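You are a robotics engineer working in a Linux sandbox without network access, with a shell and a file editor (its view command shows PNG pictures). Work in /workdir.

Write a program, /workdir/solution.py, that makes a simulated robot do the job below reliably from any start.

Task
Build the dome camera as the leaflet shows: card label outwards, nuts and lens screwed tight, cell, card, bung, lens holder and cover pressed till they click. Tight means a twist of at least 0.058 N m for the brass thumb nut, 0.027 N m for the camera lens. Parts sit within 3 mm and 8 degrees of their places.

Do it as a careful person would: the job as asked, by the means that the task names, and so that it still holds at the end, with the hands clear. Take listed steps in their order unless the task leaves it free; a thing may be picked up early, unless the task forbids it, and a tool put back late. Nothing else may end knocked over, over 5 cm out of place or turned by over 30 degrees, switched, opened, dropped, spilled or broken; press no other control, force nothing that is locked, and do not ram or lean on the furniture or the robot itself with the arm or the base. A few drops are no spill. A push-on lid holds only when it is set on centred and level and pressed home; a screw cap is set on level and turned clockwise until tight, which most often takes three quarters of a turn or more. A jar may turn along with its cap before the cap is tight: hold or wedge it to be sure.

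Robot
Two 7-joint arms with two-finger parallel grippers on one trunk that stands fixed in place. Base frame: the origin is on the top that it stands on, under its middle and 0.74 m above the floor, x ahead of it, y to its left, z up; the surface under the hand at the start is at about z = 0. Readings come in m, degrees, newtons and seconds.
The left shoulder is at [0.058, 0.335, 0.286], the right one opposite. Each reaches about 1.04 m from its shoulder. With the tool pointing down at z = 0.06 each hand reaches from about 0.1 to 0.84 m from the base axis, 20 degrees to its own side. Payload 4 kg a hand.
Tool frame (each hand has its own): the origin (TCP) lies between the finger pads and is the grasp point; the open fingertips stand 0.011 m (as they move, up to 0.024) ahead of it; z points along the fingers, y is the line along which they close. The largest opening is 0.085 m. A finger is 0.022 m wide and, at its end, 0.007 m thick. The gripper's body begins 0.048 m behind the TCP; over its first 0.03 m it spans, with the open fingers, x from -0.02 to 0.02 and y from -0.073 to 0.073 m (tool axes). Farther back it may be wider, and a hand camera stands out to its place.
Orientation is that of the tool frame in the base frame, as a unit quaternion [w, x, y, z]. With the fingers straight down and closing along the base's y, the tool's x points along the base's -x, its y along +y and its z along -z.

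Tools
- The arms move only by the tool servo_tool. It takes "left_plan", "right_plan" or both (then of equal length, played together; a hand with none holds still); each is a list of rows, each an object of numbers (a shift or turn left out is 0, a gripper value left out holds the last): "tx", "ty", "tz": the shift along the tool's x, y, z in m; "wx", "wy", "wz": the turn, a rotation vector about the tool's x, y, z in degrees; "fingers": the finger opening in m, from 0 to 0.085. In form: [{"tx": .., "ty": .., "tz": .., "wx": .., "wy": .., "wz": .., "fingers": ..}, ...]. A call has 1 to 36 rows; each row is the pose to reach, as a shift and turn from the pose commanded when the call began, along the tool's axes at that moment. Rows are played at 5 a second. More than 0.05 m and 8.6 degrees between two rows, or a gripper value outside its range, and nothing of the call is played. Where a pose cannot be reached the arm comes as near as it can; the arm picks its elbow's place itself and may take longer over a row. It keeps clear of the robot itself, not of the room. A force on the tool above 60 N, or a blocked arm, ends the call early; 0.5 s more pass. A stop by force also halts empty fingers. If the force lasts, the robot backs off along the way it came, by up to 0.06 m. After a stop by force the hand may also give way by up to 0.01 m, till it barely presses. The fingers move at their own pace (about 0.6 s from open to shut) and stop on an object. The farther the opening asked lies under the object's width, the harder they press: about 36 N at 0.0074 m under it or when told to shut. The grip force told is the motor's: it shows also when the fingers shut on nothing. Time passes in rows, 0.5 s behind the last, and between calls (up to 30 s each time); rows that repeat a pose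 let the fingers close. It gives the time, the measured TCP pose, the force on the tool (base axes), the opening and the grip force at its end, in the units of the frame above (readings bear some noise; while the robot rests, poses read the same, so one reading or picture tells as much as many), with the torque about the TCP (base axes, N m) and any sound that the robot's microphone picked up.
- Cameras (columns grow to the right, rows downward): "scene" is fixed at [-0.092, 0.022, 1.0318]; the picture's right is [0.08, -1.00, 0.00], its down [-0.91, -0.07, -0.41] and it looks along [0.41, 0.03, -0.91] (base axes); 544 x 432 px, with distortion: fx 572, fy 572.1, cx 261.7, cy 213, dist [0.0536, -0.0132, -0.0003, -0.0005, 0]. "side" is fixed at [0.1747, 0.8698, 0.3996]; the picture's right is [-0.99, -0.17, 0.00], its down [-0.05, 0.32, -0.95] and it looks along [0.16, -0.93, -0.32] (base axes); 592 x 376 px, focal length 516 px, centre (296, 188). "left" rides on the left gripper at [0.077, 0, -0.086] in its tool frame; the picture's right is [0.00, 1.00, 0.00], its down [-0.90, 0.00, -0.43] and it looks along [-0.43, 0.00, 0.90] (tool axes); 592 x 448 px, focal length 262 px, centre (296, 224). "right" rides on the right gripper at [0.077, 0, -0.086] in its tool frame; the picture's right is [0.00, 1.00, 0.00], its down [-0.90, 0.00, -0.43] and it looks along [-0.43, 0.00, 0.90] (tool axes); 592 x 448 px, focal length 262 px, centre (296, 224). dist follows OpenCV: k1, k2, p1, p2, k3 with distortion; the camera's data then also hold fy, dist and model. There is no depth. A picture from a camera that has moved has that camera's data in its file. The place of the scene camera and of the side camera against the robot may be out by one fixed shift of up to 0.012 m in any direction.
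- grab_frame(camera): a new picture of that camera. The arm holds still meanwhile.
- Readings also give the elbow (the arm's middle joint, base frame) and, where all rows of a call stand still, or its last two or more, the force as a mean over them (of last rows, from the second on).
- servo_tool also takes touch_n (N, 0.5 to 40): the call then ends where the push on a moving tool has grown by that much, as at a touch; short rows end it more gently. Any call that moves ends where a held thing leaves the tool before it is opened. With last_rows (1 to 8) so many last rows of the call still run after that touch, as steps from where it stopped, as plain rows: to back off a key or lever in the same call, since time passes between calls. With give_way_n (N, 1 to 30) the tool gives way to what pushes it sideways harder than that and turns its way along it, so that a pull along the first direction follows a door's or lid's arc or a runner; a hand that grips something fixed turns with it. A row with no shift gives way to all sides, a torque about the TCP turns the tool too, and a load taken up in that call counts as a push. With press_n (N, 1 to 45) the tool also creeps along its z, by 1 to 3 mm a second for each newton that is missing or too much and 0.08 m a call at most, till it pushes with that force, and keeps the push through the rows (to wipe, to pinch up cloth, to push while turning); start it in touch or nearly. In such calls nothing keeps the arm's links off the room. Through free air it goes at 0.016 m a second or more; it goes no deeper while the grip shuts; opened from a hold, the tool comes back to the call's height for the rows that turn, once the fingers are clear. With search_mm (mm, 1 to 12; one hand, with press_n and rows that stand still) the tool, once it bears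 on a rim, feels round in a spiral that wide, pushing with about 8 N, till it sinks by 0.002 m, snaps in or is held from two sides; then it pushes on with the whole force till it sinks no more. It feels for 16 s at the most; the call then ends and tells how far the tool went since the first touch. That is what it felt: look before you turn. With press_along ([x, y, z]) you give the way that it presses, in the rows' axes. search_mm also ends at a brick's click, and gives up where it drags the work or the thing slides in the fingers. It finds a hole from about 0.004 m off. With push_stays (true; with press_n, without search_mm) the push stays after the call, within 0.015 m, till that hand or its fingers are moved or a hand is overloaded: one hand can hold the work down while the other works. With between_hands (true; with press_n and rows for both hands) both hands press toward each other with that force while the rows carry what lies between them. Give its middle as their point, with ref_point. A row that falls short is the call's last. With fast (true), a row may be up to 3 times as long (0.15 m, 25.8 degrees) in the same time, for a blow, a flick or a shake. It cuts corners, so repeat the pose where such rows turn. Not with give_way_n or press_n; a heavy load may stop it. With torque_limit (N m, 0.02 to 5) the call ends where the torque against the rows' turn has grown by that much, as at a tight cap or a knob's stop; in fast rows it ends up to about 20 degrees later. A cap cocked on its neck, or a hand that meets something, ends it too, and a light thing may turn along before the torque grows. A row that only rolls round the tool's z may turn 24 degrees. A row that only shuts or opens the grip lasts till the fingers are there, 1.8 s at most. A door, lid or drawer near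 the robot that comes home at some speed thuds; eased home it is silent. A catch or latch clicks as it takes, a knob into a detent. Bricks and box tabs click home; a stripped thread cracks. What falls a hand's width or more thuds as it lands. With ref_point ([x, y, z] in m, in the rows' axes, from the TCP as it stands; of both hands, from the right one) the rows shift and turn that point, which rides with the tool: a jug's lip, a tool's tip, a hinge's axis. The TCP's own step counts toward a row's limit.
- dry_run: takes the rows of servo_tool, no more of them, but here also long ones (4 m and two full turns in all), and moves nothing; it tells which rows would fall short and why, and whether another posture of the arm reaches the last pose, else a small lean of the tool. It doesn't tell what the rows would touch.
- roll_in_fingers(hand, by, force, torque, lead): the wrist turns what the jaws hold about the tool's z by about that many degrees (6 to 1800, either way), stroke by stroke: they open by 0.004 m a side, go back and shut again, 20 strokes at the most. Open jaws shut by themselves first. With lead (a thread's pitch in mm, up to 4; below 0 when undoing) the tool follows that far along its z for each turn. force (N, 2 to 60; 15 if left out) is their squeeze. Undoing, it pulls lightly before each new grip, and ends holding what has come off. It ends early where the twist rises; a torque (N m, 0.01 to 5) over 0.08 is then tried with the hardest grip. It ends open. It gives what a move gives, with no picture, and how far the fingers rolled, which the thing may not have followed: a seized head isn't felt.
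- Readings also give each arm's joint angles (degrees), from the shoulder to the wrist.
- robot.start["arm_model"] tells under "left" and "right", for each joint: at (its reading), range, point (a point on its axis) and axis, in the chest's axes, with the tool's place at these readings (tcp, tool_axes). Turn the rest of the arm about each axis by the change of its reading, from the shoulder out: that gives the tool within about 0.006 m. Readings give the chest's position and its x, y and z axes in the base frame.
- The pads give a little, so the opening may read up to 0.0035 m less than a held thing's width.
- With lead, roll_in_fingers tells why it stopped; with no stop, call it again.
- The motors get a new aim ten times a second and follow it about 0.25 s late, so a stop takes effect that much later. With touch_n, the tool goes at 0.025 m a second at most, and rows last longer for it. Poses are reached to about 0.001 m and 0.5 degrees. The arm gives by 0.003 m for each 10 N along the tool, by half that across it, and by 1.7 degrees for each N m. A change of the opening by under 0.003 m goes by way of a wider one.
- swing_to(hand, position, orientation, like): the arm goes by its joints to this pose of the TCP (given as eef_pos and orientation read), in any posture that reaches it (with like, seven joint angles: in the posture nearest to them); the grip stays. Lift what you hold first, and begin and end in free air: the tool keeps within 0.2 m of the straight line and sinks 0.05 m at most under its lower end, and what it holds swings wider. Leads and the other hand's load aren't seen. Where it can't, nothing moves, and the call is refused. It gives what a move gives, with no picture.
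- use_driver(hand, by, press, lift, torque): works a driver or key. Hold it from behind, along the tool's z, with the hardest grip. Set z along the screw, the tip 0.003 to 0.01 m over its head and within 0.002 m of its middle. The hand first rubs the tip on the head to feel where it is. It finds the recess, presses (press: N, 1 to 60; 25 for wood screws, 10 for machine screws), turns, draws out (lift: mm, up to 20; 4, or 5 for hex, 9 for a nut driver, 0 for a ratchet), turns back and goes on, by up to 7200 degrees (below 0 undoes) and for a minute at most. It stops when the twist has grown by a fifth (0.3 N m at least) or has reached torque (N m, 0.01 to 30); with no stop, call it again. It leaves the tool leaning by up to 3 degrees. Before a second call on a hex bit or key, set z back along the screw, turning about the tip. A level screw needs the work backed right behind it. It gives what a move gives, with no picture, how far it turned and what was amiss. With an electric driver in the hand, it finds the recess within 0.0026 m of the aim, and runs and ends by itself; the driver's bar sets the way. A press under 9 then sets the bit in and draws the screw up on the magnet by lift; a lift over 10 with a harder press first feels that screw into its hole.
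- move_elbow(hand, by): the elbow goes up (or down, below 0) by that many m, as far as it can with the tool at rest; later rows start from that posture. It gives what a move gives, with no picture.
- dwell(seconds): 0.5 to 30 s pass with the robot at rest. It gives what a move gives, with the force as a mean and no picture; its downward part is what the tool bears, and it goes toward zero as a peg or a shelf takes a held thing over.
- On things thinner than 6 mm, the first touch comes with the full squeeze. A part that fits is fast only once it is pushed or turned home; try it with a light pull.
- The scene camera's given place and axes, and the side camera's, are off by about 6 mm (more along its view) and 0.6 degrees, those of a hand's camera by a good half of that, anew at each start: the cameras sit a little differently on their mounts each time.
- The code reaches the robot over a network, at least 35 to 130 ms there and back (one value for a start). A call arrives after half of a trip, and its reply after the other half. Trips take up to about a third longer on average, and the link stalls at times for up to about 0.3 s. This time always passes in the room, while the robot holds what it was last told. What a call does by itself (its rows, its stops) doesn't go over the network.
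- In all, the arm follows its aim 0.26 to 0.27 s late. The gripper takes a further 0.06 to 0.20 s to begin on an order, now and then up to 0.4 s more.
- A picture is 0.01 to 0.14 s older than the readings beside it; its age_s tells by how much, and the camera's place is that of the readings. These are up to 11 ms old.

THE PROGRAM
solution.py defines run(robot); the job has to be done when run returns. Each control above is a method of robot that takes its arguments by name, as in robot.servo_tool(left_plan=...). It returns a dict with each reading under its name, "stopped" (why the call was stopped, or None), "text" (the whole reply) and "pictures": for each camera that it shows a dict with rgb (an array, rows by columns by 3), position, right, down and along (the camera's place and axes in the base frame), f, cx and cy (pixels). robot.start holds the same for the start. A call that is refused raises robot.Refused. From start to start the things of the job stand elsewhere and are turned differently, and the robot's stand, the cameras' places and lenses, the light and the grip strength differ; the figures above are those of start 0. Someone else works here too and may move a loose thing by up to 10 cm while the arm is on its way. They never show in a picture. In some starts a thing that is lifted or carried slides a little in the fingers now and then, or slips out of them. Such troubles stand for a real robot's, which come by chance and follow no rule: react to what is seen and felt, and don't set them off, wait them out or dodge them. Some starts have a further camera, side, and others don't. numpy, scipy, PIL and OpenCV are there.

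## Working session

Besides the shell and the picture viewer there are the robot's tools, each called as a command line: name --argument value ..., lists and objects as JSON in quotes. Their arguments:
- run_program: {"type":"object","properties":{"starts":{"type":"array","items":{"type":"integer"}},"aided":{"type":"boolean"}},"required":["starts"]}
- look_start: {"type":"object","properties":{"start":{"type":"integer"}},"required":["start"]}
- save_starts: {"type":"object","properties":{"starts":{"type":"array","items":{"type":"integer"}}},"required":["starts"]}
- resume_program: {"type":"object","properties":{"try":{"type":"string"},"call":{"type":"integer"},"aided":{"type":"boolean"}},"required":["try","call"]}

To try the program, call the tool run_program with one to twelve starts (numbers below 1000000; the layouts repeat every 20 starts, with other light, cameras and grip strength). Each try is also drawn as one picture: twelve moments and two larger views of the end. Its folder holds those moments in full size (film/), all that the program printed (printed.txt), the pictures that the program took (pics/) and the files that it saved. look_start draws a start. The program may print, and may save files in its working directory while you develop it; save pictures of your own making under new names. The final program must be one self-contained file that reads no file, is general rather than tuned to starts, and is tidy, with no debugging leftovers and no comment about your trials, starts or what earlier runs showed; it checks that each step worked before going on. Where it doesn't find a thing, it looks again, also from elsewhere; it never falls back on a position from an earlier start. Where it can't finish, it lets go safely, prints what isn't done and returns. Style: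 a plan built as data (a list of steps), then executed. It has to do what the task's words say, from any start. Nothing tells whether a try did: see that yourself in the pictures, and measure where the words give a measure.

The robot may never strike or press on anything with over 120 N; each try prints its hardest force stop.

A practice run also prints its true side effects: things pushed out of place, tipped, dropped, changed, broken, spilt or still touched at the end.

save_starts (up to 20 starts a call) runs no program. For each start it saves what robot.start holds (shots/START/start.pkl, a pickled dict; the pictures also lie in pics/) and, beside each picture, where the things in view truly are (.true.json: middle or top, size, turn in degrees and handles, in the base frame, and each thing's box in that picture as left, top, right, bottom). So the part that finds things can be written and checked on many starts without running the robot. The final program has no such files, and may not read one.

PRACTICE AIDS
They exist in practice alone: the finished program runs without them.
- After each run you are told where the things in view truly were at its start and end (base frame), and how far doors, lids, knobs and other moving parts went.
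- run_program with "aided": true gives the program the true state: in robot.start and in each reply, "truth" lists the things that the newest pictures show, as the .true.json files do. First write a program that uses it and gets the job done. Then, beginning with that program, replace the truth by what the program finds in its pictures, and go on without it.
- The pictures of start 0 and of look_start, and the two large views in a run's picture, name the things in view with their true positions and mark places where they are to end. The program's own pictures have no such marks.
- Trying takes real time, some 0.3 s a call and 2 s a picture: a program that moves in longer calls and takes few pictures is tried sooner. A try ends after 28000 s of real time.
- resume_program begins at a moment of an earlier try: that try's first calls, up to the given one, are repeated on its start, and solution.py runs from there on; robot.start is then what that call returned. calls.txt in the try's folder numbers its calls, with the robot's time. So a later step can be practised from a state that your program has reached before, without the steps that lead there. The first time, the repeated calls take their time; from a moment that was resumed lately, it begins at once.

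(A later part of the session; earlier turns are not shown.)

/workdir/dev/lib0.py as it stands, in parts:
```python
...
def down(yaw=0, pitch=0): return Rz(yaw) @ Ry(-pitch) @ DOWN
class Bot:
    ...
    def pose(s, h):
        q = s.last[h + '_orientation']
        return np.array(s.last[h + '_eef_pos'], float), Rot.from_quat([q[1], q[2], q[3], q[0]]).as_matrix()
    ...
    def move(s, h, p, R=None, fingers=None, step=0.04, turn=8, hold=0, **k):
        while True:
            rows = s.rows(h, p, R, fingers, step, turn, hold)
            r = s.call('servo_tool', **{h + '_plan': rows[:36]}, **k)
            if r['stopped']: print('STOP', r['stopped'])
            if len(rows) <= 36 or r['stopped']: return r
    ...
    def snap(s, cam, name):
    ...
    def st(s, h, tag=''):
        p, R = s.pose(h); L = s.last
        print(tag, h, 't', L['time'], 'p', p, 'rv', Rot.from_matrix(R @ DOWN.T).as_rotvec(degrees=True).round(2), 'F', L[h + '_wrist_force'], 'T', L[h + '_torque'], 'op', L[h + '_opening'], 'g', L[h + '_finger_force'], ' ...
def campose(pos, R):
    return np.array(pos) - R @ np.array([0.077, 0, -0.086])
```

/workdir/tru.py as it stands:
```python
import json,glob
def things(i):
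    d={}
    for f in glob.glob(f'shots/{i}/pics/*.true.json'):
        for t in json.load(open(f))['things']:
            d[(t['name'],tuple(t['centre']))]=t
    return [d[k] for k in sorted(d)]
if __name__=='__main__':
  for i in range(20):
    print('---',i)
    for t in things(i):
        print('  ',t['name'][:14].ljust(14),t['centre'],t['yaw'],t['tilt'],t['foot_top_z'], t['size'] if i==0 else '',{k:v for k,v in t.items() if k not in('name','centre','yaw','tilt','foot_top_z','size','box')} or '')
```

```bash
cd /workdir; ls runs/002_start0 runs/002_start0/pics | head -100; head -c 7000 runs/002_start0/printed.txt; cat runs/002_start0/calls.txt | head
```

```text
runs/002_start0:
a0.pkl
a0.png
a1.pkl
a1.png
calls.txt
film
film.png
l0.pkl
l0.png
l1.pkl
l1.png
l10.pkl
l10.png
l11.pkl
l11.png
l2.pkl
l2.png
l3.pkl
l3.png
l4.pkl
l4.png
l5.pkl
l5.png
l6.pkl
l6.png
l7.pkl
l7.png
l8.pkl
l8.png
l9.pkl
l9.png
pics
printed.txt
s0.pkl
s0.png
solution.py

runs/002_start0/pics:
000_left.json
000_left.png
000_right.json
000_right.png
000_scene.json
000_scene.png
000_side.json
000_side.png
003_right.json
003_right.png
004_scene.json
004_scene.png
006_right.json
006_right.png
008_right.json
008_right.png
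010_right.json
010_right.png
013_right.json
013_right.png
015_right.json
015_right.png
018_right.json
018_right.png
020_right.json
020_right.png
022_right.json
022_right.png
025_right.json
025_right.png
027_right.json
027_right.png
029_right.json
029_right.png
032_right.json
032_right.png
034_right.json
034_right.png
/workdir/runs/002_start0 ['.link', 'solution.py', 'printed.txt', 'pics'] True
[{'name': 'drying capsule', 'centre': [0.152, -0.025, 0.012], 'size': [0.013, 0.013, 0.024], 'yaw': -26.0, 'tilt': 0, 'foot_top_z': [0.0, 0.024]}, {'name': 'blue circuit board', 'centre': [0.335, 0.195, 0.023], 'size': [0.056, 0.056, 0.011], 'yaw': -90.0, 'tilt': 0, 'foot_top_z': [0.017, 0.028]}, {'name': 'green sensor board', 'centre': [0.335, 0.295, 0.02], 'size': [0.056, 0.056, 0.006], 'yaw': -90.0, 'tilt': 0, 'foot_top_z': [0.017, 0.023]}, {'name': 'board spacer', 'centre': [0.387, 0.356, 0.015], 'size': [0.012, 0.012, 0.012], 'yaw': 143.0, 'tilt': 0, 'foot_top_z': [0.008, 0.021]}, {'name': 'board spacer', 'centre': [0.483, 0.034, 0.014], 'size': [0.012, 0.012, 0.012], 'yaw': -149.0, 'tilt': 0, 'foot_top_z': [0.008, 0.02]}, {'name': 'board spacer', 'centre': [0.481, -0.001, 0.014], 'size': [0.012, 0.012, 0.012], 'yaw': 56.0, 'tilt': 0, 'foot_top_z': [0.008, 0.02]}, {'name': 'night lamp ring', 'centre': [0.33, -0.105, 0.02], 'size': [0.05, 0.05, 0.006], 'yaw': -90.0, 'tilt': 0, 'foot_top_z': [0.017, 0.023]}, {'name': 'lens collar', 'centre': [0.128, 0.046, 0.009], 'size': [0.031, 0.031, 0.018], 'yaw': 12.0, 'tilt': 0, 'foot_top_z': [0.0, 0.018]}, {'name': 'clock cell', 'centre': [0.466, 0.127, 0.021], 'size': [0.014, 0.014, 0.026], 'yaw': 159.0, 'tilt': 0, 'foot_top_z': [0.008, 0.035]}, {'name': 'memory card', 'centre': [0.255, 0.28, 0.024], 'size': [0.024, 0.002, 0.032], 'yaw':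 -90.0, 'tilt': 0, 'foot_top_z': [0.008, 0.04]}, {'name': 'cable hole bung', 'centre': [0.472, 0.275, 0.018], 'size': [0.019, 0.019, 0.019], 'yaw': -4.0, 'tilt': 0, 'foot_top_z': [0.008, 0.027]}, {'name': 'brass thumb nut', 'centre': [0.446, -0.02, 0.013], 'size': [0.014, 0.013, 0.01], 'yaw': -64.0, 'tilt': 0, 'foot_top_z': [0.008, 0.018]}, {'name': 'brass thumb nut', 'centre': [0.091, -0.207, 0.005], 'size': [0.014, 0.013, 0.01], 'yaw': 52.0, 'tilt': 0, 'foot_top_z': [0.0, 0.01]}, {'name': 'brass thumb nut', 'centre': [0.518, -0.205, 0.005], 'size': [0.014, 0.013, 0.01], 'yaw': 149.0, 'tilt': 0, 'foot_top_z': [0.0, 0.01]}, {'name': 'lens holder', 'centre': [0.262, -0.342, 0.018], 'size': [0.02, 0.02, 0.02], 'yaw': 60.0, 'tilt': 0, 'foot_top_z': [0.008, 0.028]}, {'name': 'camera lens', 'centre': [0.153, -0.317, 0.011], 'size': [0.02, 0.02, 0.021], 'yaw': -138.0, 'tilt': 0, 'foot_top_z': [0.0, 0.021]}]
time: 2.0
left_eef_pos: [0.3499, 0.3987, 0.299]
left_orientation: [0.002, 0.0, 1.0, -0.001]
left_wrist_force: [-0.6, -0.5, 0.2]
left_torque: [0.04, -0.02, 0.01]
left_opening: 0.0852
left_finger_force: 0.1
left_joint angles: [-89.8, 14.8, -90.4, 106.8, 15.4, 73.7, 175.1]
left_elbow: [0.0486, 0.4352, 0.6933]
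right_eef_pos: [0.5113, -0.185, 0.2447]
right_orientation: [0.0, 0.0, 1.0, 0.001]
right_wrist_force: [0.7, 0.7, 0.0]
right_torque: [0.0, 0.03, 0.02]
right_opening: 0.0852
right_finger_force: 0.1
right_joint angles: [-11.0, 33.0, -47.5, 84.4, 24.8, 73.4, 141.0]
right_elbow: [0.2778, -0.3788, 0.6416]
left joints allow a turn about the tool's z of: [60.0, -360.0]
chest position: [-0.0002, -0.0, 0.2858]
chest axes: [[1.0, 0.0, 0.0], [0.0, 1.0, 0.0], [0.0, 0.0, 1.0]]
dict_keys(['stopped', 'text', 'time', 'left_eef_pos', 'left_orientation', 'left_wrist_force', 'left_torque', 'left_opening', 'left_finger_force', 'left_joint angles', 'left_elbow', 'right_eef_pos', 'right_orientation', 'right_wrist_force', 'right_torque', 'right_opening', 'right_finger_force', 'right_joint angles', 'right_elbow', "left joints allow a turn about the tool's z of", 'chest position', 'chest axes', 'truth', 'pictures']) dict_keys([])
dict_keys(['stopped', 'text', 'time', 'left_eef_pos', 'left_orientation', 'left_wrist_force', 'left_torque', 'left_opening', 'left_finger_force', 'left_joint angles', 'left_elbow', 'right_eef_pos', 'right_orientation', 'right_wrist_force', 'right_torque', 'right_opening', 'right_finger_force', 'right_joint angles', 'right_elbow', "right joints allow a turn about the tool's z of", 'chest position', 'chest axes', 'truth', 'pictures']) dict_keys([])
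[{'name': 'drying capsule', 'centre': [0.152, -0.025, 0.012], 'size': [0.013, 0.013, 0.024], 'yaw': -26.0, 'tilt': 0, 'foot_top_z': [0.0, 0.024]}, {'name': 'blue circuit board', 'centre': [0.335, 0.195, 0.023], 'size': [0.056, 0.056, 0.011], 'yaw': -90.0, 'tilt': 0, 'foot_top_z': [0.017, 0.028]}, {'name': 'green sensor board', 'centre': [0.335, 0.295, 0.02], 'size': [0.056, 0.056, 0.006], 'yaw': -90.0, 'tilt': 0, 'foot_top_z': [0.017, 0.023]}, {'name': 'board spacer', 'centre': [0.387, 0.356, 0.015], 'size': [0.012, 0.012, 0.012], 'yaw': 143.0, 'tilt': 0, 'foot_top_z': [0.008, 0.021]}, {'name': 'board spacer', 'centre': [0.483, 0.034, 0.014], 'size': [0.012, 0.012, 0.012], 'yaw': -149.0, 'tilt': 0, 'foot_top_z': [0.008, 0.02]}, {'name': 'board spacer', 'centre': [0.481, -0.001, 0.014], 'size': [0.012, 0.012, 0.012], 'yaw': 56.0, 'tilt': 0, 'foot_top_z': [0.008, 0.02]}, {'name': 'night lamp ring', 'centre': [0.33, -0.105, 0.02], 'size': [0.05, 0.05, 0.006], 'yaw': -90.0, 'tilt': 0, 'foot_top_z': [0.017, 0.023]}, {'name': 'lens collar', 'centre': [0.128, 0.046, 0.009], 'size': [0.031, 0.031, 0.018], 'yaw': 12.0, 'tilt': 0, 'foot_top_z': [0.0, 0.018]}, {'name': 'clock cell', 'centre': [0.466, 0.127, 0.021], 'size': [0.014, 0.014, 0.026], 'yaw': 159.0, 'tilt': 0, 'foot_top_z': [0.008, 0.035]}, {'name': 'memory card', 'centre': [0.255, 0.28, 0.024], 'size': [0.024, 0.002, 0.032], 'yaw': -90.0, 'tilt': 0, 'foot_top_z': [0.008, 0.04]}, {'name': 'cable hole bung', 'centre': [0.472, 0.275, 0.018], 'size': [0.019, 0.019, 0.019], 'yaw': -4.0, 'tilt': 0, 'foot_top_z': [0.008, 0.027]}, {'name': 'brass thumb nut', 'centre': [0.446, -0.02, 0.013], 'size': [0.014, 0.013, 0.01], 'yaw': -64.0, 'tilt': 0, 'foot_top_z': [0.008, 0.018]}, {'name': 'brass thumb nut', 'centre': [0.091, -0.207,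 0.005], 'size': [0.014, 0.013, 0.01], 'yaw': 52.0, 'tilt': 0, 'foot_top_z': [0.0, 0.01]}, {'name': 'brass thumb nut', 'centre': [0.518, -0.205, 0.005], 'size': [0.014, 0.013, 0.01], 'yaw': 149.0, 'tilt': 0, 'foot_top_z': [0.0, 0.01]}, {'name': 'lens holder', 'centre': [0.262, -0.342, 0.018], 'size': [0.02, 0.02, 0.02], 'yaw': 60.0, 'tilt': 0, 'foot_top_z': [0.008, 0.028]}, {'name': 'camera lens', 'centre': [0.153, -0.317, 0.011], 'size': [0.02, 0.02, 0.021], 'yaw': -138.0, 'tilt': 0, 'foot_top_z': [0.0, 0.021]}]
 right t 5.9 p [0.4715 0.0313 0.2547] rv [ -0.12 -34.66   0.12] F [0.7, -0.1, 0.7] T [0.0, 0.05, 0.0] op 0.0852 g 0.0 stop None {"right joints allow a turn about the tool's z of": [360.0, -100.0]}
 right t 7.8 p [0.6121 0.1678 0.2343] rv [  0.12 -35.17  -0.23] F [-0.2, 0.4, 1.6] T [0.02, 0.02, 0.02] op 0.0852 g 0.1 stop None {"right joints allow a turn about the tool's z of": [330.0, -70.0]}
 right t 9.2 p [0.6126 0.0812 0.2337] rv [  0.35 -35.17   0.23] F [-0.2, -0.9, -0.1] T [-0.05, 0.05, 0.03] op 0.0852 g 0.0 stop None {"right joints allow a turn about the tool's z of": [350.0, -80.0]}
 right t 10.1 2.0 s servo_tool
2 4.0 s servo_tool
3 4.1 s grab_frame
4 4.2 s grab_frame
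5 5.9 s servo_tool
6 6.0 s grab_frame
7 7.8 s servo_tool
8 7.9 s grab_frame
9 9.2 s servo_tool
10 9.3 s grab_frame
```

View /workdir/runs/002_start0/film.png

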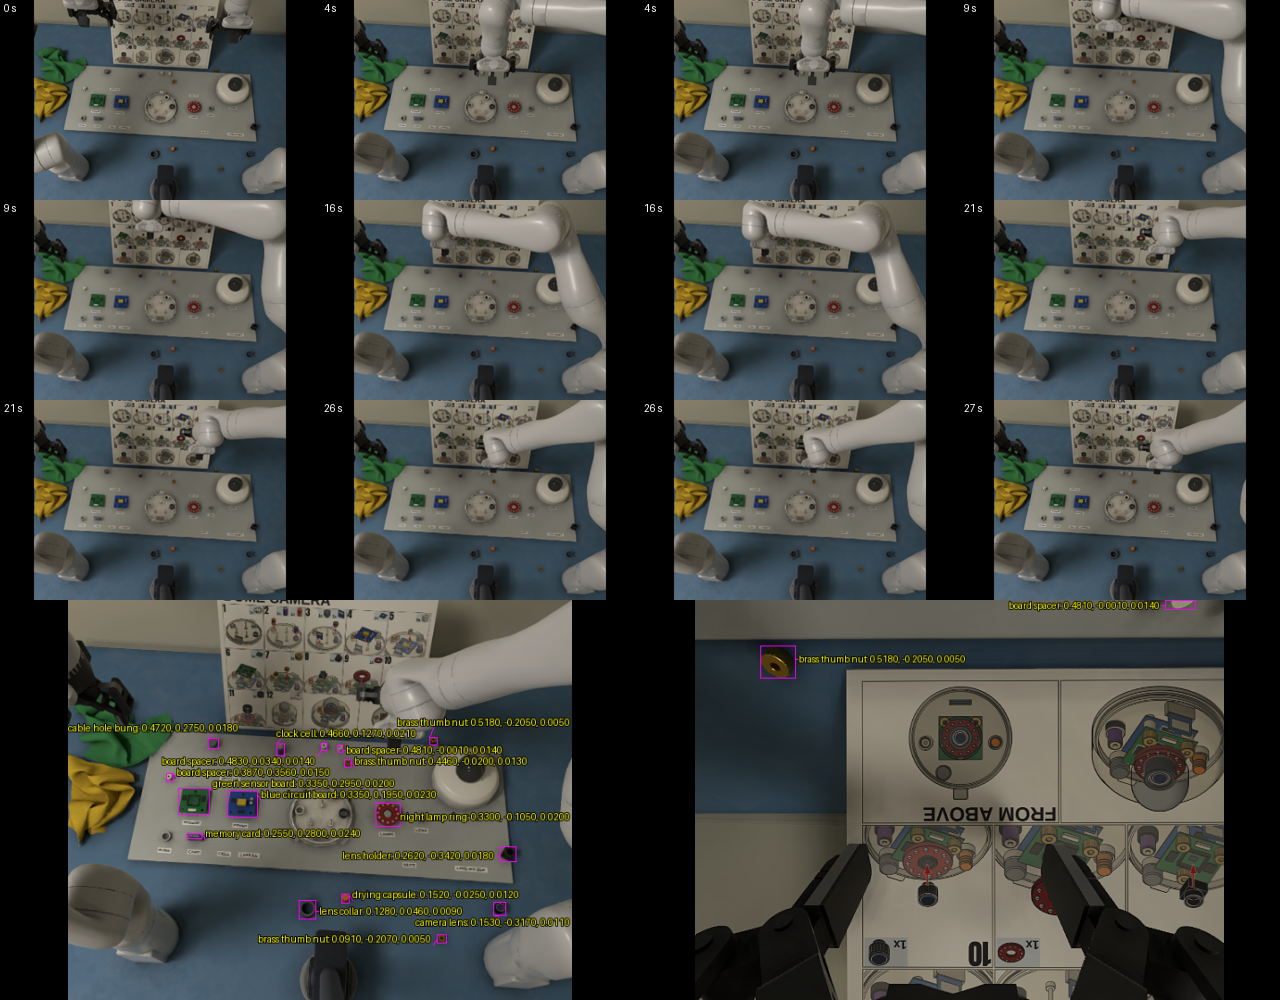

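```bash
cd /workdir; cat > dev/mont.py <<'E'
import sys,cv2,numpy as np
def mont(ims,out,cols=3,labels=None):
    H=max(i.shape[0] for i in ims);W=max(i.shape[1] for i in ims)
    rows=-(-len(ims)//cols)
    o=np.zeros((rows*H,cols*W,3),np.uint8)
    for j,im in enumerate(ims):
        im=np.ascontiguousarray(im)
        if labels: cv2.putText(im,str(labels[j]),(3,14),0,0.5,(0,255,255),1)
        o[j//cols*H:j//cols*H+im.shape[0],j%cols*W:j%cols*W+im.shape[1]]=im
    cv2.imwrite(out,o)
if __name__=='__main__':
    out,cols,sc=sys.argv[1],int(sys.argv[2]),float(sys.argv[3])
    fs=sys.argv[4:]
    mont([cv2.resize(cv2.imread(f),None,fx=sc,fy=sc,interpolation=cv2.INTER_CUBIC if sc>1 else cv2.INTER_AREA) for f in fs],out,cols,[f.split('/')[-1] for f in fs])
E
python3 -c "
import cv2,numpy as np,sys
sys.path.insert(0,'dev')
from mont import mont
def g(k):
    im=cv2.imread(f'runs/002_start0/l{k}.png')[::-1,::-1][130:,90:500]
    im=np.clip(im*1.5,0,255).astype(np.uint8)
    return cv2.resize(im,None,fx=2.2,fy=2.2,interpolation=cv2.INTER_CUBIC)
mont([g(k) for k in (0,1,2,3)],'v/a.png',2)
mont([g(k) for k in (4,5,6,7)],'v/b.png',2)
mont([g(k) for k in (8,9,10,11)],'v/c.png',2)
"
```

```text
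(no output)
```

View /workdir/v/a.png

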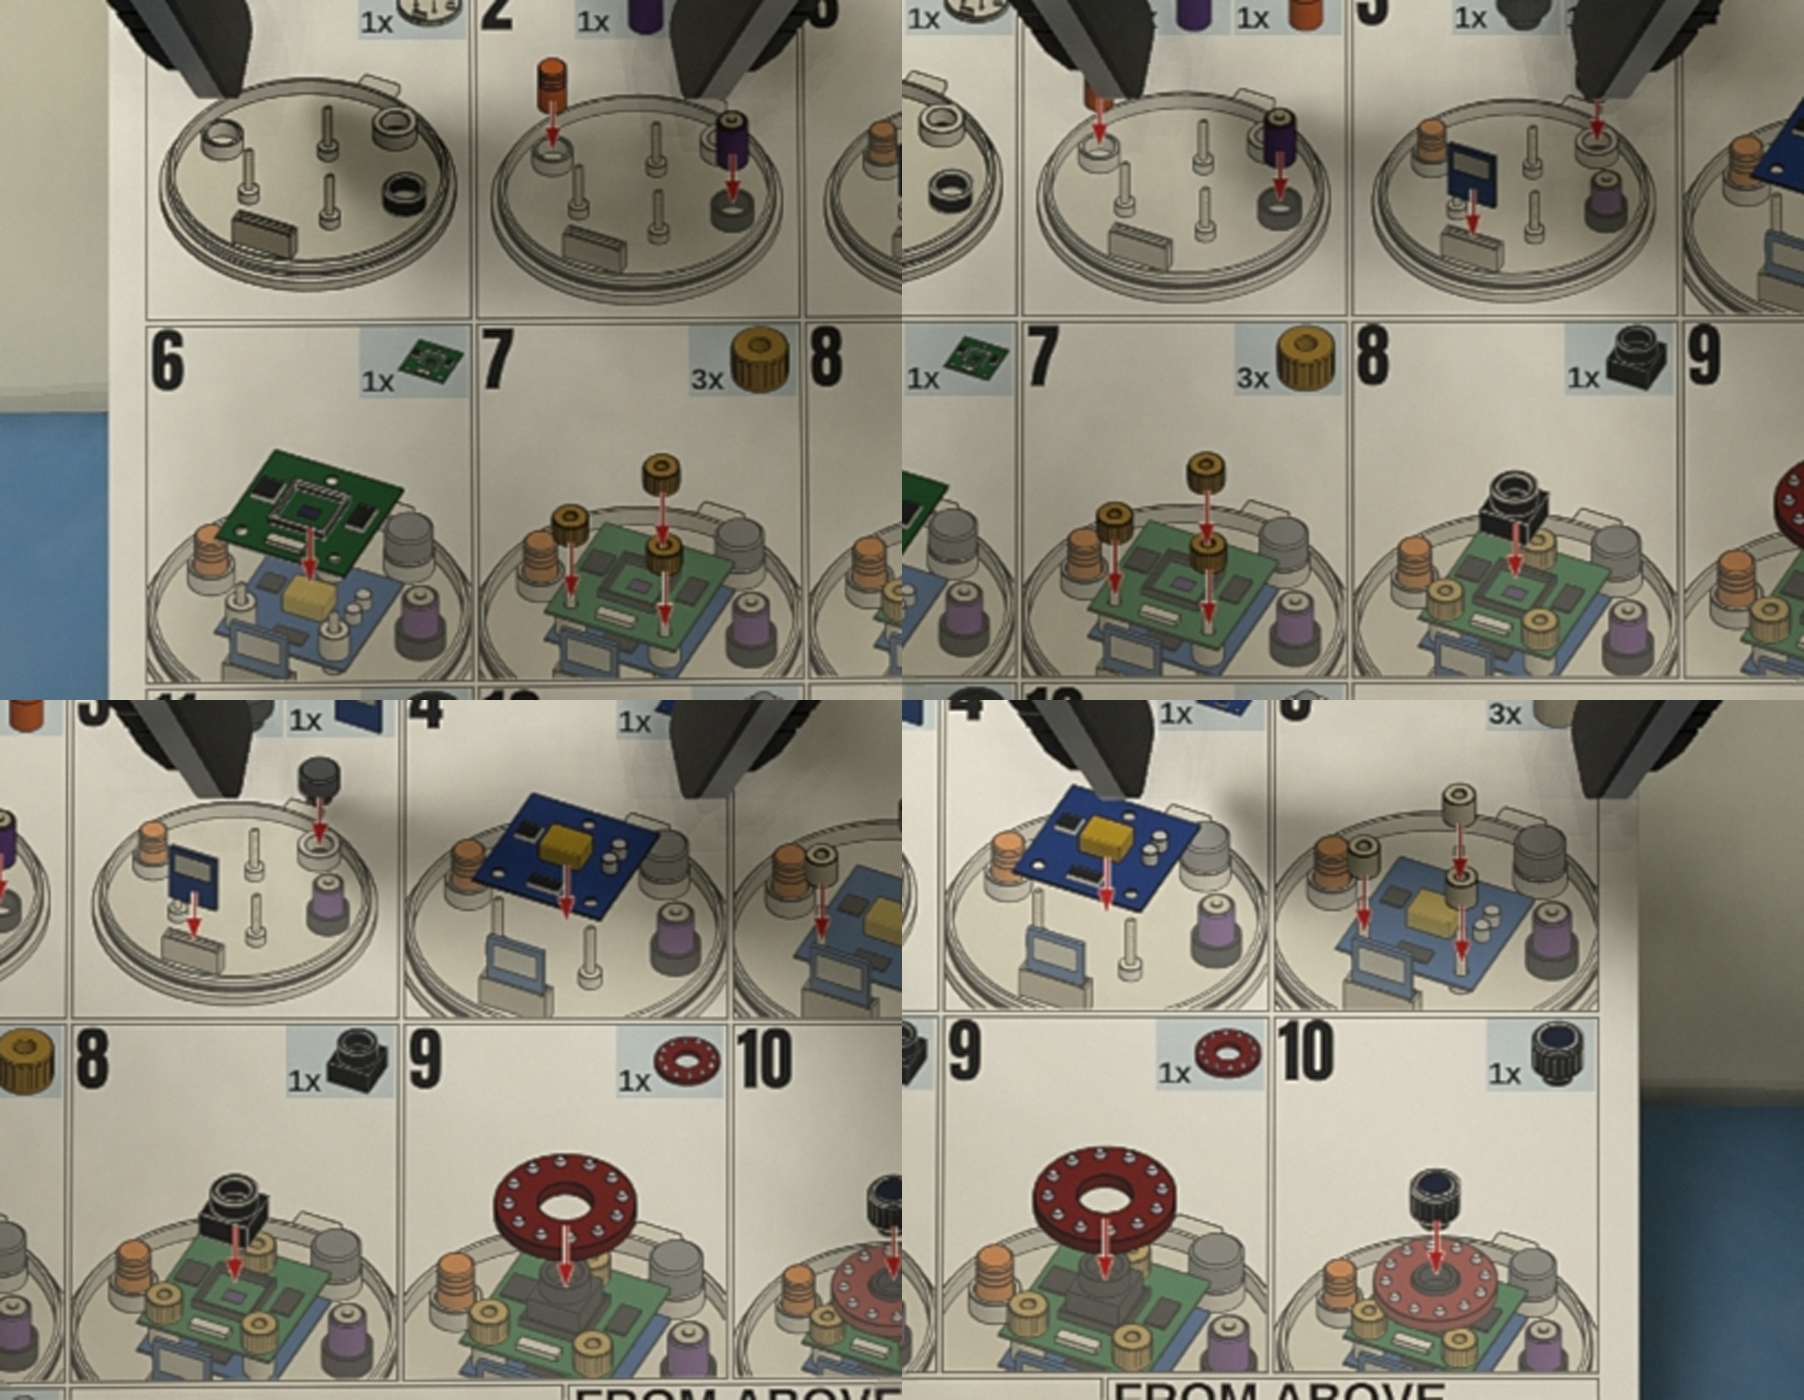

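View /workdir/v/b.png

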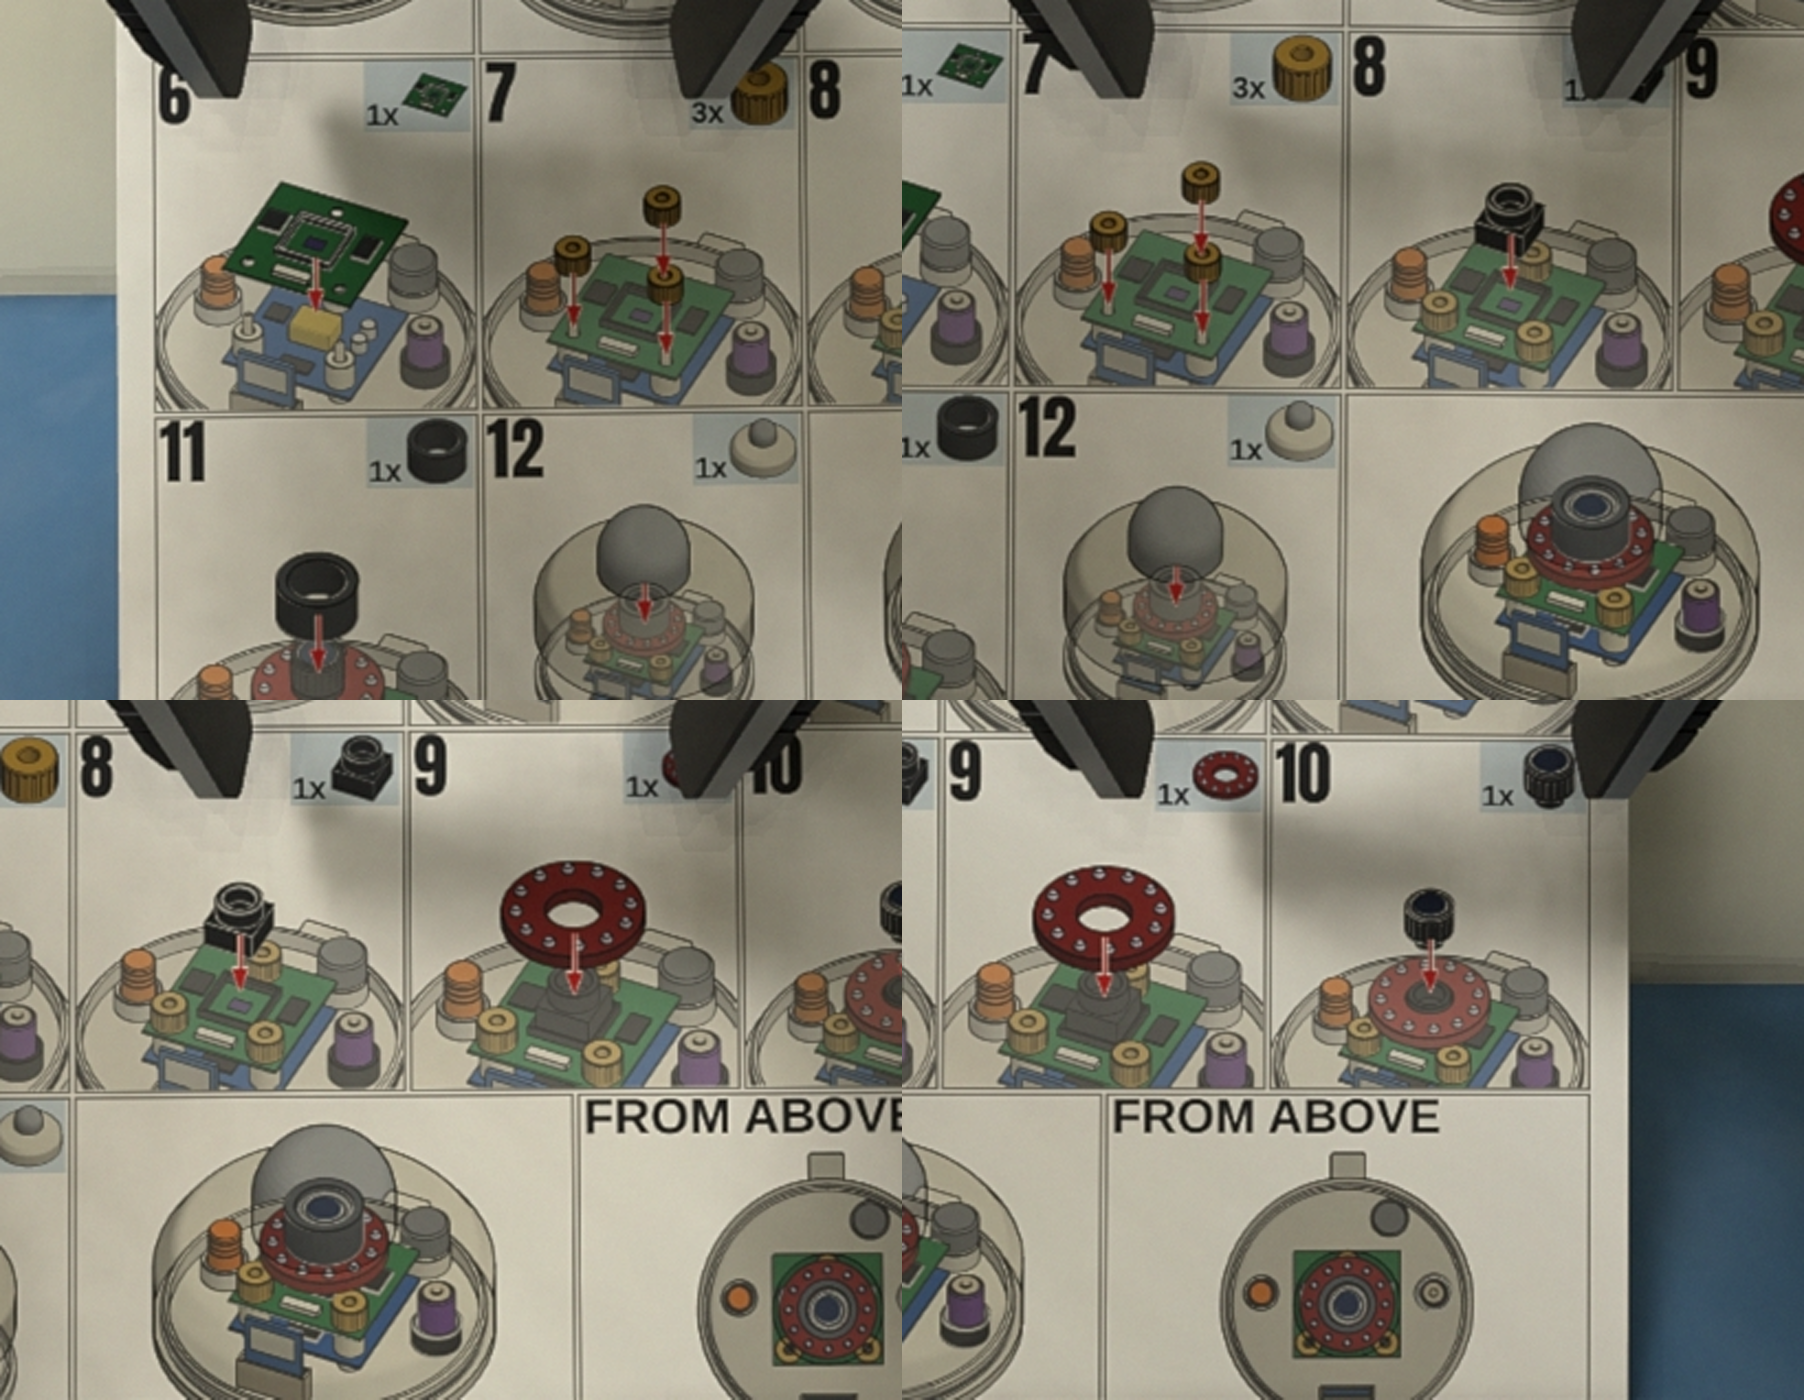

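View /workdir/v/c.png

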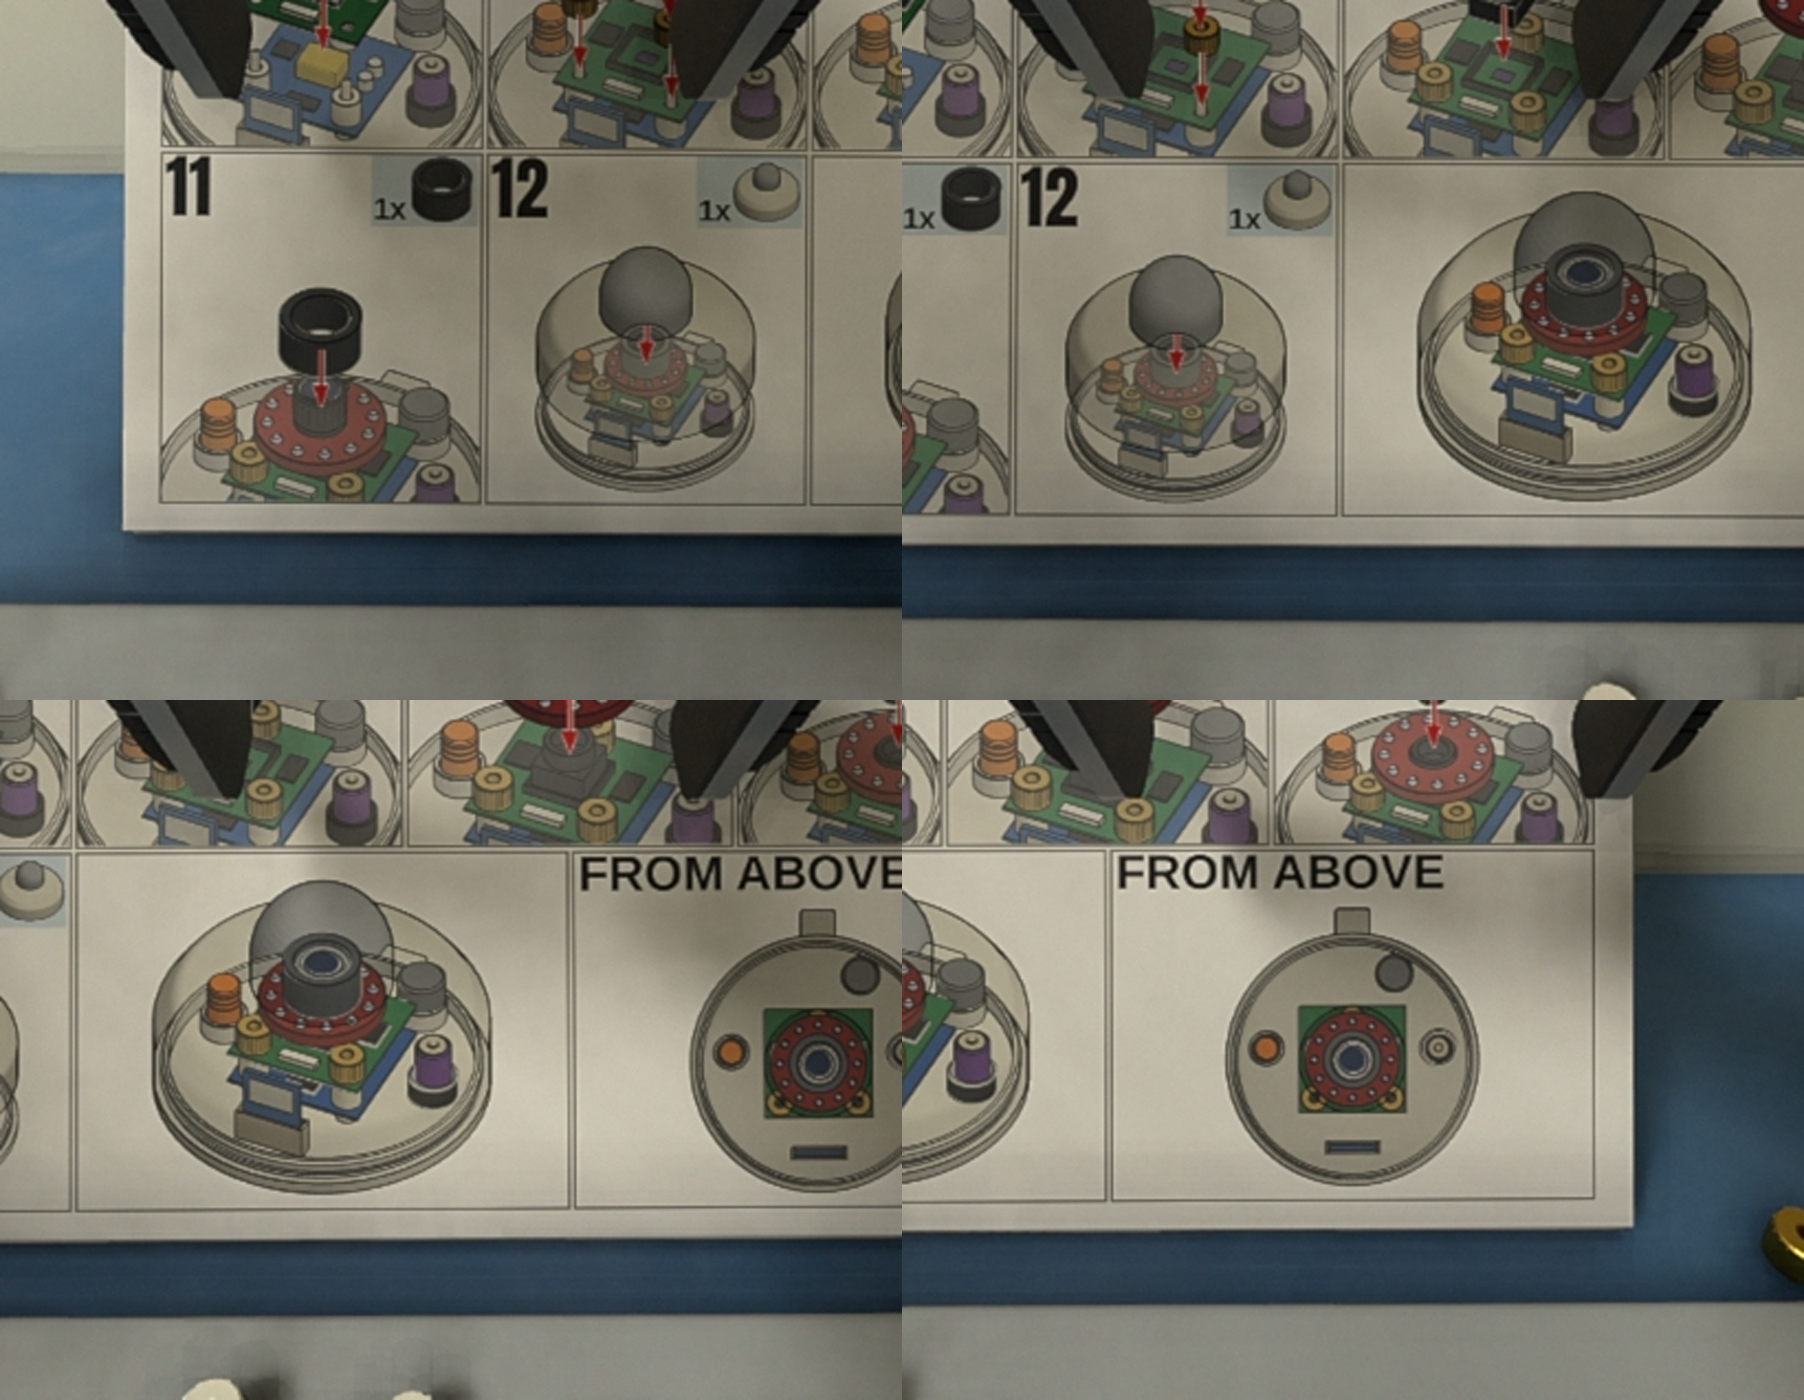

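```bash
cd /workdir
sed -i "s/not k.startswith(('left_', 'right_', 'chest'))/not k.startswith(('left', 'right', 'chest'))/" dev/lib0.py
cat > dev/e2.py <<'E'
def aim(pt, dist, yaw, pitch):
    R = down(yaw, pitch)
    along = R @ np.array([-0.43, 0, 0.903])
    return campose(np.array(pt) - along * dist, R), R
def run(robot):
    b = Bot(robot)
    b.move('left', [0.33, 0.42, 0.25], down())
    C = np.array([0.33, 0.035, 0.02])
    k = 0
    b.move('right', [0.33, 0.035, 0.2], down())
    for yaw, pitch, d in ((0, 0, .25), (0, -25, .2), (0, 0, .16), (45, 0, .16), (90, 0, .16), (135, 0, .16), (180, 0, .16), (90, 25, .16), (90, -25, .16), (0, 25, .16), (-60, 0, .16), (-110, 0, .16), (0, -25, .15)):
        p, R = aim(C, d, yaw, pitch)
        b.move('right', p, R); b.st('right', 'a'); print('   want', p)
        b.move('right', p, R, hold=1); b.st('right', 'b')
        b.snap('right', 'b%d' % k); k += 1
    b.move('right', [0.33, 0.035, 0.15], down())
    for name, pt, views in (('ring', (0.33, -0.105, 0.02), ((0, -25, .15), (0, 30, .15))), ('cover', (0.42, -0.265, 0.05), ((0, -25, .24), (0, 25, .24))),
                     ('holder', (0.262, -0.342, 0.018), ((0, -25, .14), (90, 0, .14), (90, 35, .15))), ('lens', (0.153, -0.317, 0.011), ((90, -25, .14), (90, 0, .14), (90, 35, .15))),
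                     ('collar', (0.128, 0.046, 0.009), ((150, -25, .15), (150, 20, .15))), ('capsule', (0.152, -0.025, 0.012), ((150, 30, .15),)),
                     ('nut', (0.446, -0.02, 0.013), ((0, -25, .14), (0, 25, .14)))):
        for j, (yaw, pitch, d) in enumerate(views):
            p, R = aim(pt, d, yaw, pitch)
            if j == 0:
                q, _ = b.pose('right'); b.move('right', [q[0], q[1], 0.18]); b.move('right', [p[0], p[1], 0.18], R)
            b.move('right', p, R); b.st('right', name)
            b.snap('right', '%s%d' % (name, j))
    b.move('right', [0.35, -0.15, 0.2], down())
    for name, pt, views in (('blue', (0.335, 0.195, 0.02), ((0, -25, .14), (0, 35, .15), (-90, 35, .15))), ('green', (0.335, 0.295, 0.02), ((0, -25, .14), (0, 35, .15), (-90, 35, .15))),
                     ('card', (0.255, 0.28, 0.024), ((0, -25, .15), (0, 25, .15), (-90, 25, .15), (-170, 25, .15))), ('cell', (0.466, 0.127, 0.021), ((0, -25, .15), (0, 35, .15))),
                     ('bung', (0.472, 0.275, 0.018), ((0, -25, .14), (0, 45, .15)))):
        for j, (yaw, pitch, d) in enumerate(views):
            p, R = aim(pt, d, yaw, pitch)
            if j == 0:
                q, _ = b.pose('left'); b.move('left', [q[0], q[1], 0.15]); b.move('left', [p[0], p[1], 0.15], R)
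            b.move('left', p, R); b.st('left', name)
            b.snap('left', '%s%d' % (name, j))
E
cat dev/lib0.py dev/e2.py > solution.py
```

```text
(no output)
```

run_program --starts '[0]' --aided true

```text
start 0: the program ran to its end; ended at 135 s after 125 calls; force stops 0; side effects: none; picture: runs/003_start0/film.png
truly, at the start (base frame, m): drying capsule middle [0.152, -0.025, 0.012], turned -26.0 degrees; blue circuit board middle [0.335, 0.195, 0.023], turned -90.0 degrees; green sensor board middle [0.335, 0.295, 0.02], turned -90.0 degrees; board spacer middle [0.387, 0.356, 0.015], turned 143.0 degrees; board spacer middle [0.483, 0.034, 0.014], turned -149.0 degrees; board spacer middle [0.481, -0.001, 0.014], turned 56.0 degrees; night lamp ring middle [0.33, -0.105, 0.02], turned -90.0 degrees; lens collar middle [0.128, 0.046, 0.009], turned 12.0 degrees; clock cell middle [0.466, 0.127, 0.021], turned 159.0 degrees; memory card middle [0.255, 0.28, 0.024], turned -90.0 degrees; cable hole bung middle [0.472, 0.275, 0.018], turned -4.0 degrees; brass thumb nut middle [0.446, -0.02, 0.013], turned -64.0 degrees; brass thumb nut middle [0.091, -0.207, 0.005], turned 52.0 degrees; brass thumb nut middle [0.518, -0.205, 0.005], turned 149.0 degrees; lens holder middle [0.262, -0.342, 0.018], turned 60.0 degrees; camera lens middle [0.153, -0.317, 0.011], turned -138.0 degrees
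truly, at the end (base frame, m): drying capsule middle [0.152, -0.025, 0.012], turned -26.0 degrees; blue circuit board middle [0.335, 0.195, 0.023], turned -90.0 degrees; green sensor board middle [0.335, 0.295, 0.02], turned -90.0 degrees; board spacer middle [0.387, 0.356, 0.015], turned 143.0 degrees; board spacer middle [0.483, 0.034, 0.014], turned -149.0 degrees; board spacer middle [0.481, -0.001, 0.014], turned 56.0 degrees; night lamp ring middle [0.33, -0.105, 0.02], turned -90.0 degrees; lens collar middle [0.128, 0.046, 0.009], turned 12.0 degrees; clock cell middle [0.466, 0.127, 0.021], turned 159.0 degrees; memory card middle [0.255, 0.28, 0.024], turned -90.0 degrees; cable hole bung middle [0.472, 0.275, 0.018], turned -4.0 degrees; brass thumb nut middle [0.446, -0.02, 0.013], turned -64.0 degrees; brass thumb nut middle [0.091, -0.207, 0.005], turned 52.0 degrees; brass thumb nut middle [0.518, -0.205, 0.005], turned 149.0 degrees; lens holder middle [0.262, -0.342, 0.018], turned 60.0 degrees; camera lens middle [0.153, -0.317, 0.011], turned -138.0 degrees
 100.5 p [0.332  0.1958 0.0622] rv [  0.   -16.68  -0.81] F [0.6, 0.9, 0.2] T [-0.01, 0.01, -0.02] op 0.0852 g 0.0 stop None {'hardest press of base, trunk or arm so far': '69 N', 'stops so far': 5}
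green left t 104.9 p [0.3663 0.2957 0.0485] rv [ 0.12 25.29  0.  ] F [0.3, 0.2, 0.1] T [-0.02, -0.03, 0.0] op 0.0852 g 0.0 stop None {'hardest press of base, trunk or arm so far': '69 N', 'stops so far': 5}
green left t 106.9 p [0.3379 0.2966 0.0618] rv [  0.23 -10.78   0.34] F [-0.4, -0.1, -0.2] T [0.02, -0.02, 0.0] op 0.0852 g 0.0 stop None {'hardest press of base, trunk or arm so far': '69 N', 'stops so far': 5}
green left t 108.4 p [0.34   0.297  0.0627] rv [ -0.69 -11.25  -3.33] F [0.8, -0.3, 0.3] T [0.03, -0.01, 0.04] op 0.0852 g 0.0 stop None {'hardest press of base, trunk or arm so far': '69 N', 'stops so far': 5}
card left t 112.7 p [0.2859 0.2793 0.0618] rv [-0.12 24.96 -0.12] F [0.3, -0.3, -0.6] T [-0.02, -0.01, -0.04] op 0.0852 g 0.2 stop None {'hardest press of base, trunk or arm so far': '69 N', 'stops so far': 5}
card left t 114.3 p [0.2689 0.2803 0.0688] rv [0.11 0.23 0.11] F [0.4, 0.0, 0.7] T [0.0, 0.03, 0.04] op 0.0852 g 0.1 stop None {'hardest press of base, trunk or arm so far': '69 N', 'stops so far': 5}
card left t 115.2 p [0.2694 0.2806 0.0697] rv [-0.11  0.11 -1.72] F [0.4, -1.4, -0.6] T [-0.01, 0.05, 0.0] op 0.0852 g 0.2 stop None {'hardest press of base, trunk or arm so far': '69 N', 'stops so far': 5}
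card left t 119.0 p [0.2659 0.2799 0.0729] rv [ -22.23   -1.84 -100.35] F [-0.5, -0.4, 0.4] T [-0.01, -0.01, -0.01] op 0.0852 g 0.1 stop None {'hardest press of base, trunk or arm so far': '69 N', 'stops so far': 5}
cell left t 124.8 p [0.4995 0.1286 0.0613] rv [-0.35 24.96 -0.12] F [-0.2, -0.4, -0.2] T [0.02, -0.01, 0.01] op 0.0852 g 0.0 stop None {'hardest press of base, trunk or arm so far': '69 N', 'stops so far': 5}
cell left t 127.2 p [0.4463 0.1254 0.0695] rv [ -0.12 -35.02   0.23] F [-0.7, 0.3, -0.2] T [0.01, -0.03, 0.0] op 0.0852 g 0.1 stop None {'hardest press of base, trunk or arm so far': '69 N', 'stops so far': 5}
bung left t 132.0 p [0.502  0.2752 0.0461] rv [ 0.35 25.18  0.  ] F [-0.6, 0.5, 0.0] T [-0.02, -0.01, 0.01] op 0.0852 g 0.1 stop None {'hardest press of base, trunk or arm so far': '69 N', 'stops so far': 5}
bung left t 134.6 p [0.4583 0.2744 0.0619] rv [ -0.12 -33.72   0.  ] F [-0.7, 0.2, -1.1] T [0.0, -0.02, 0.02] op 0.0852 g 0.1 stop None {'hardest press of base, trunk or arm so far': '69 N', 'stops so far': 5}
```

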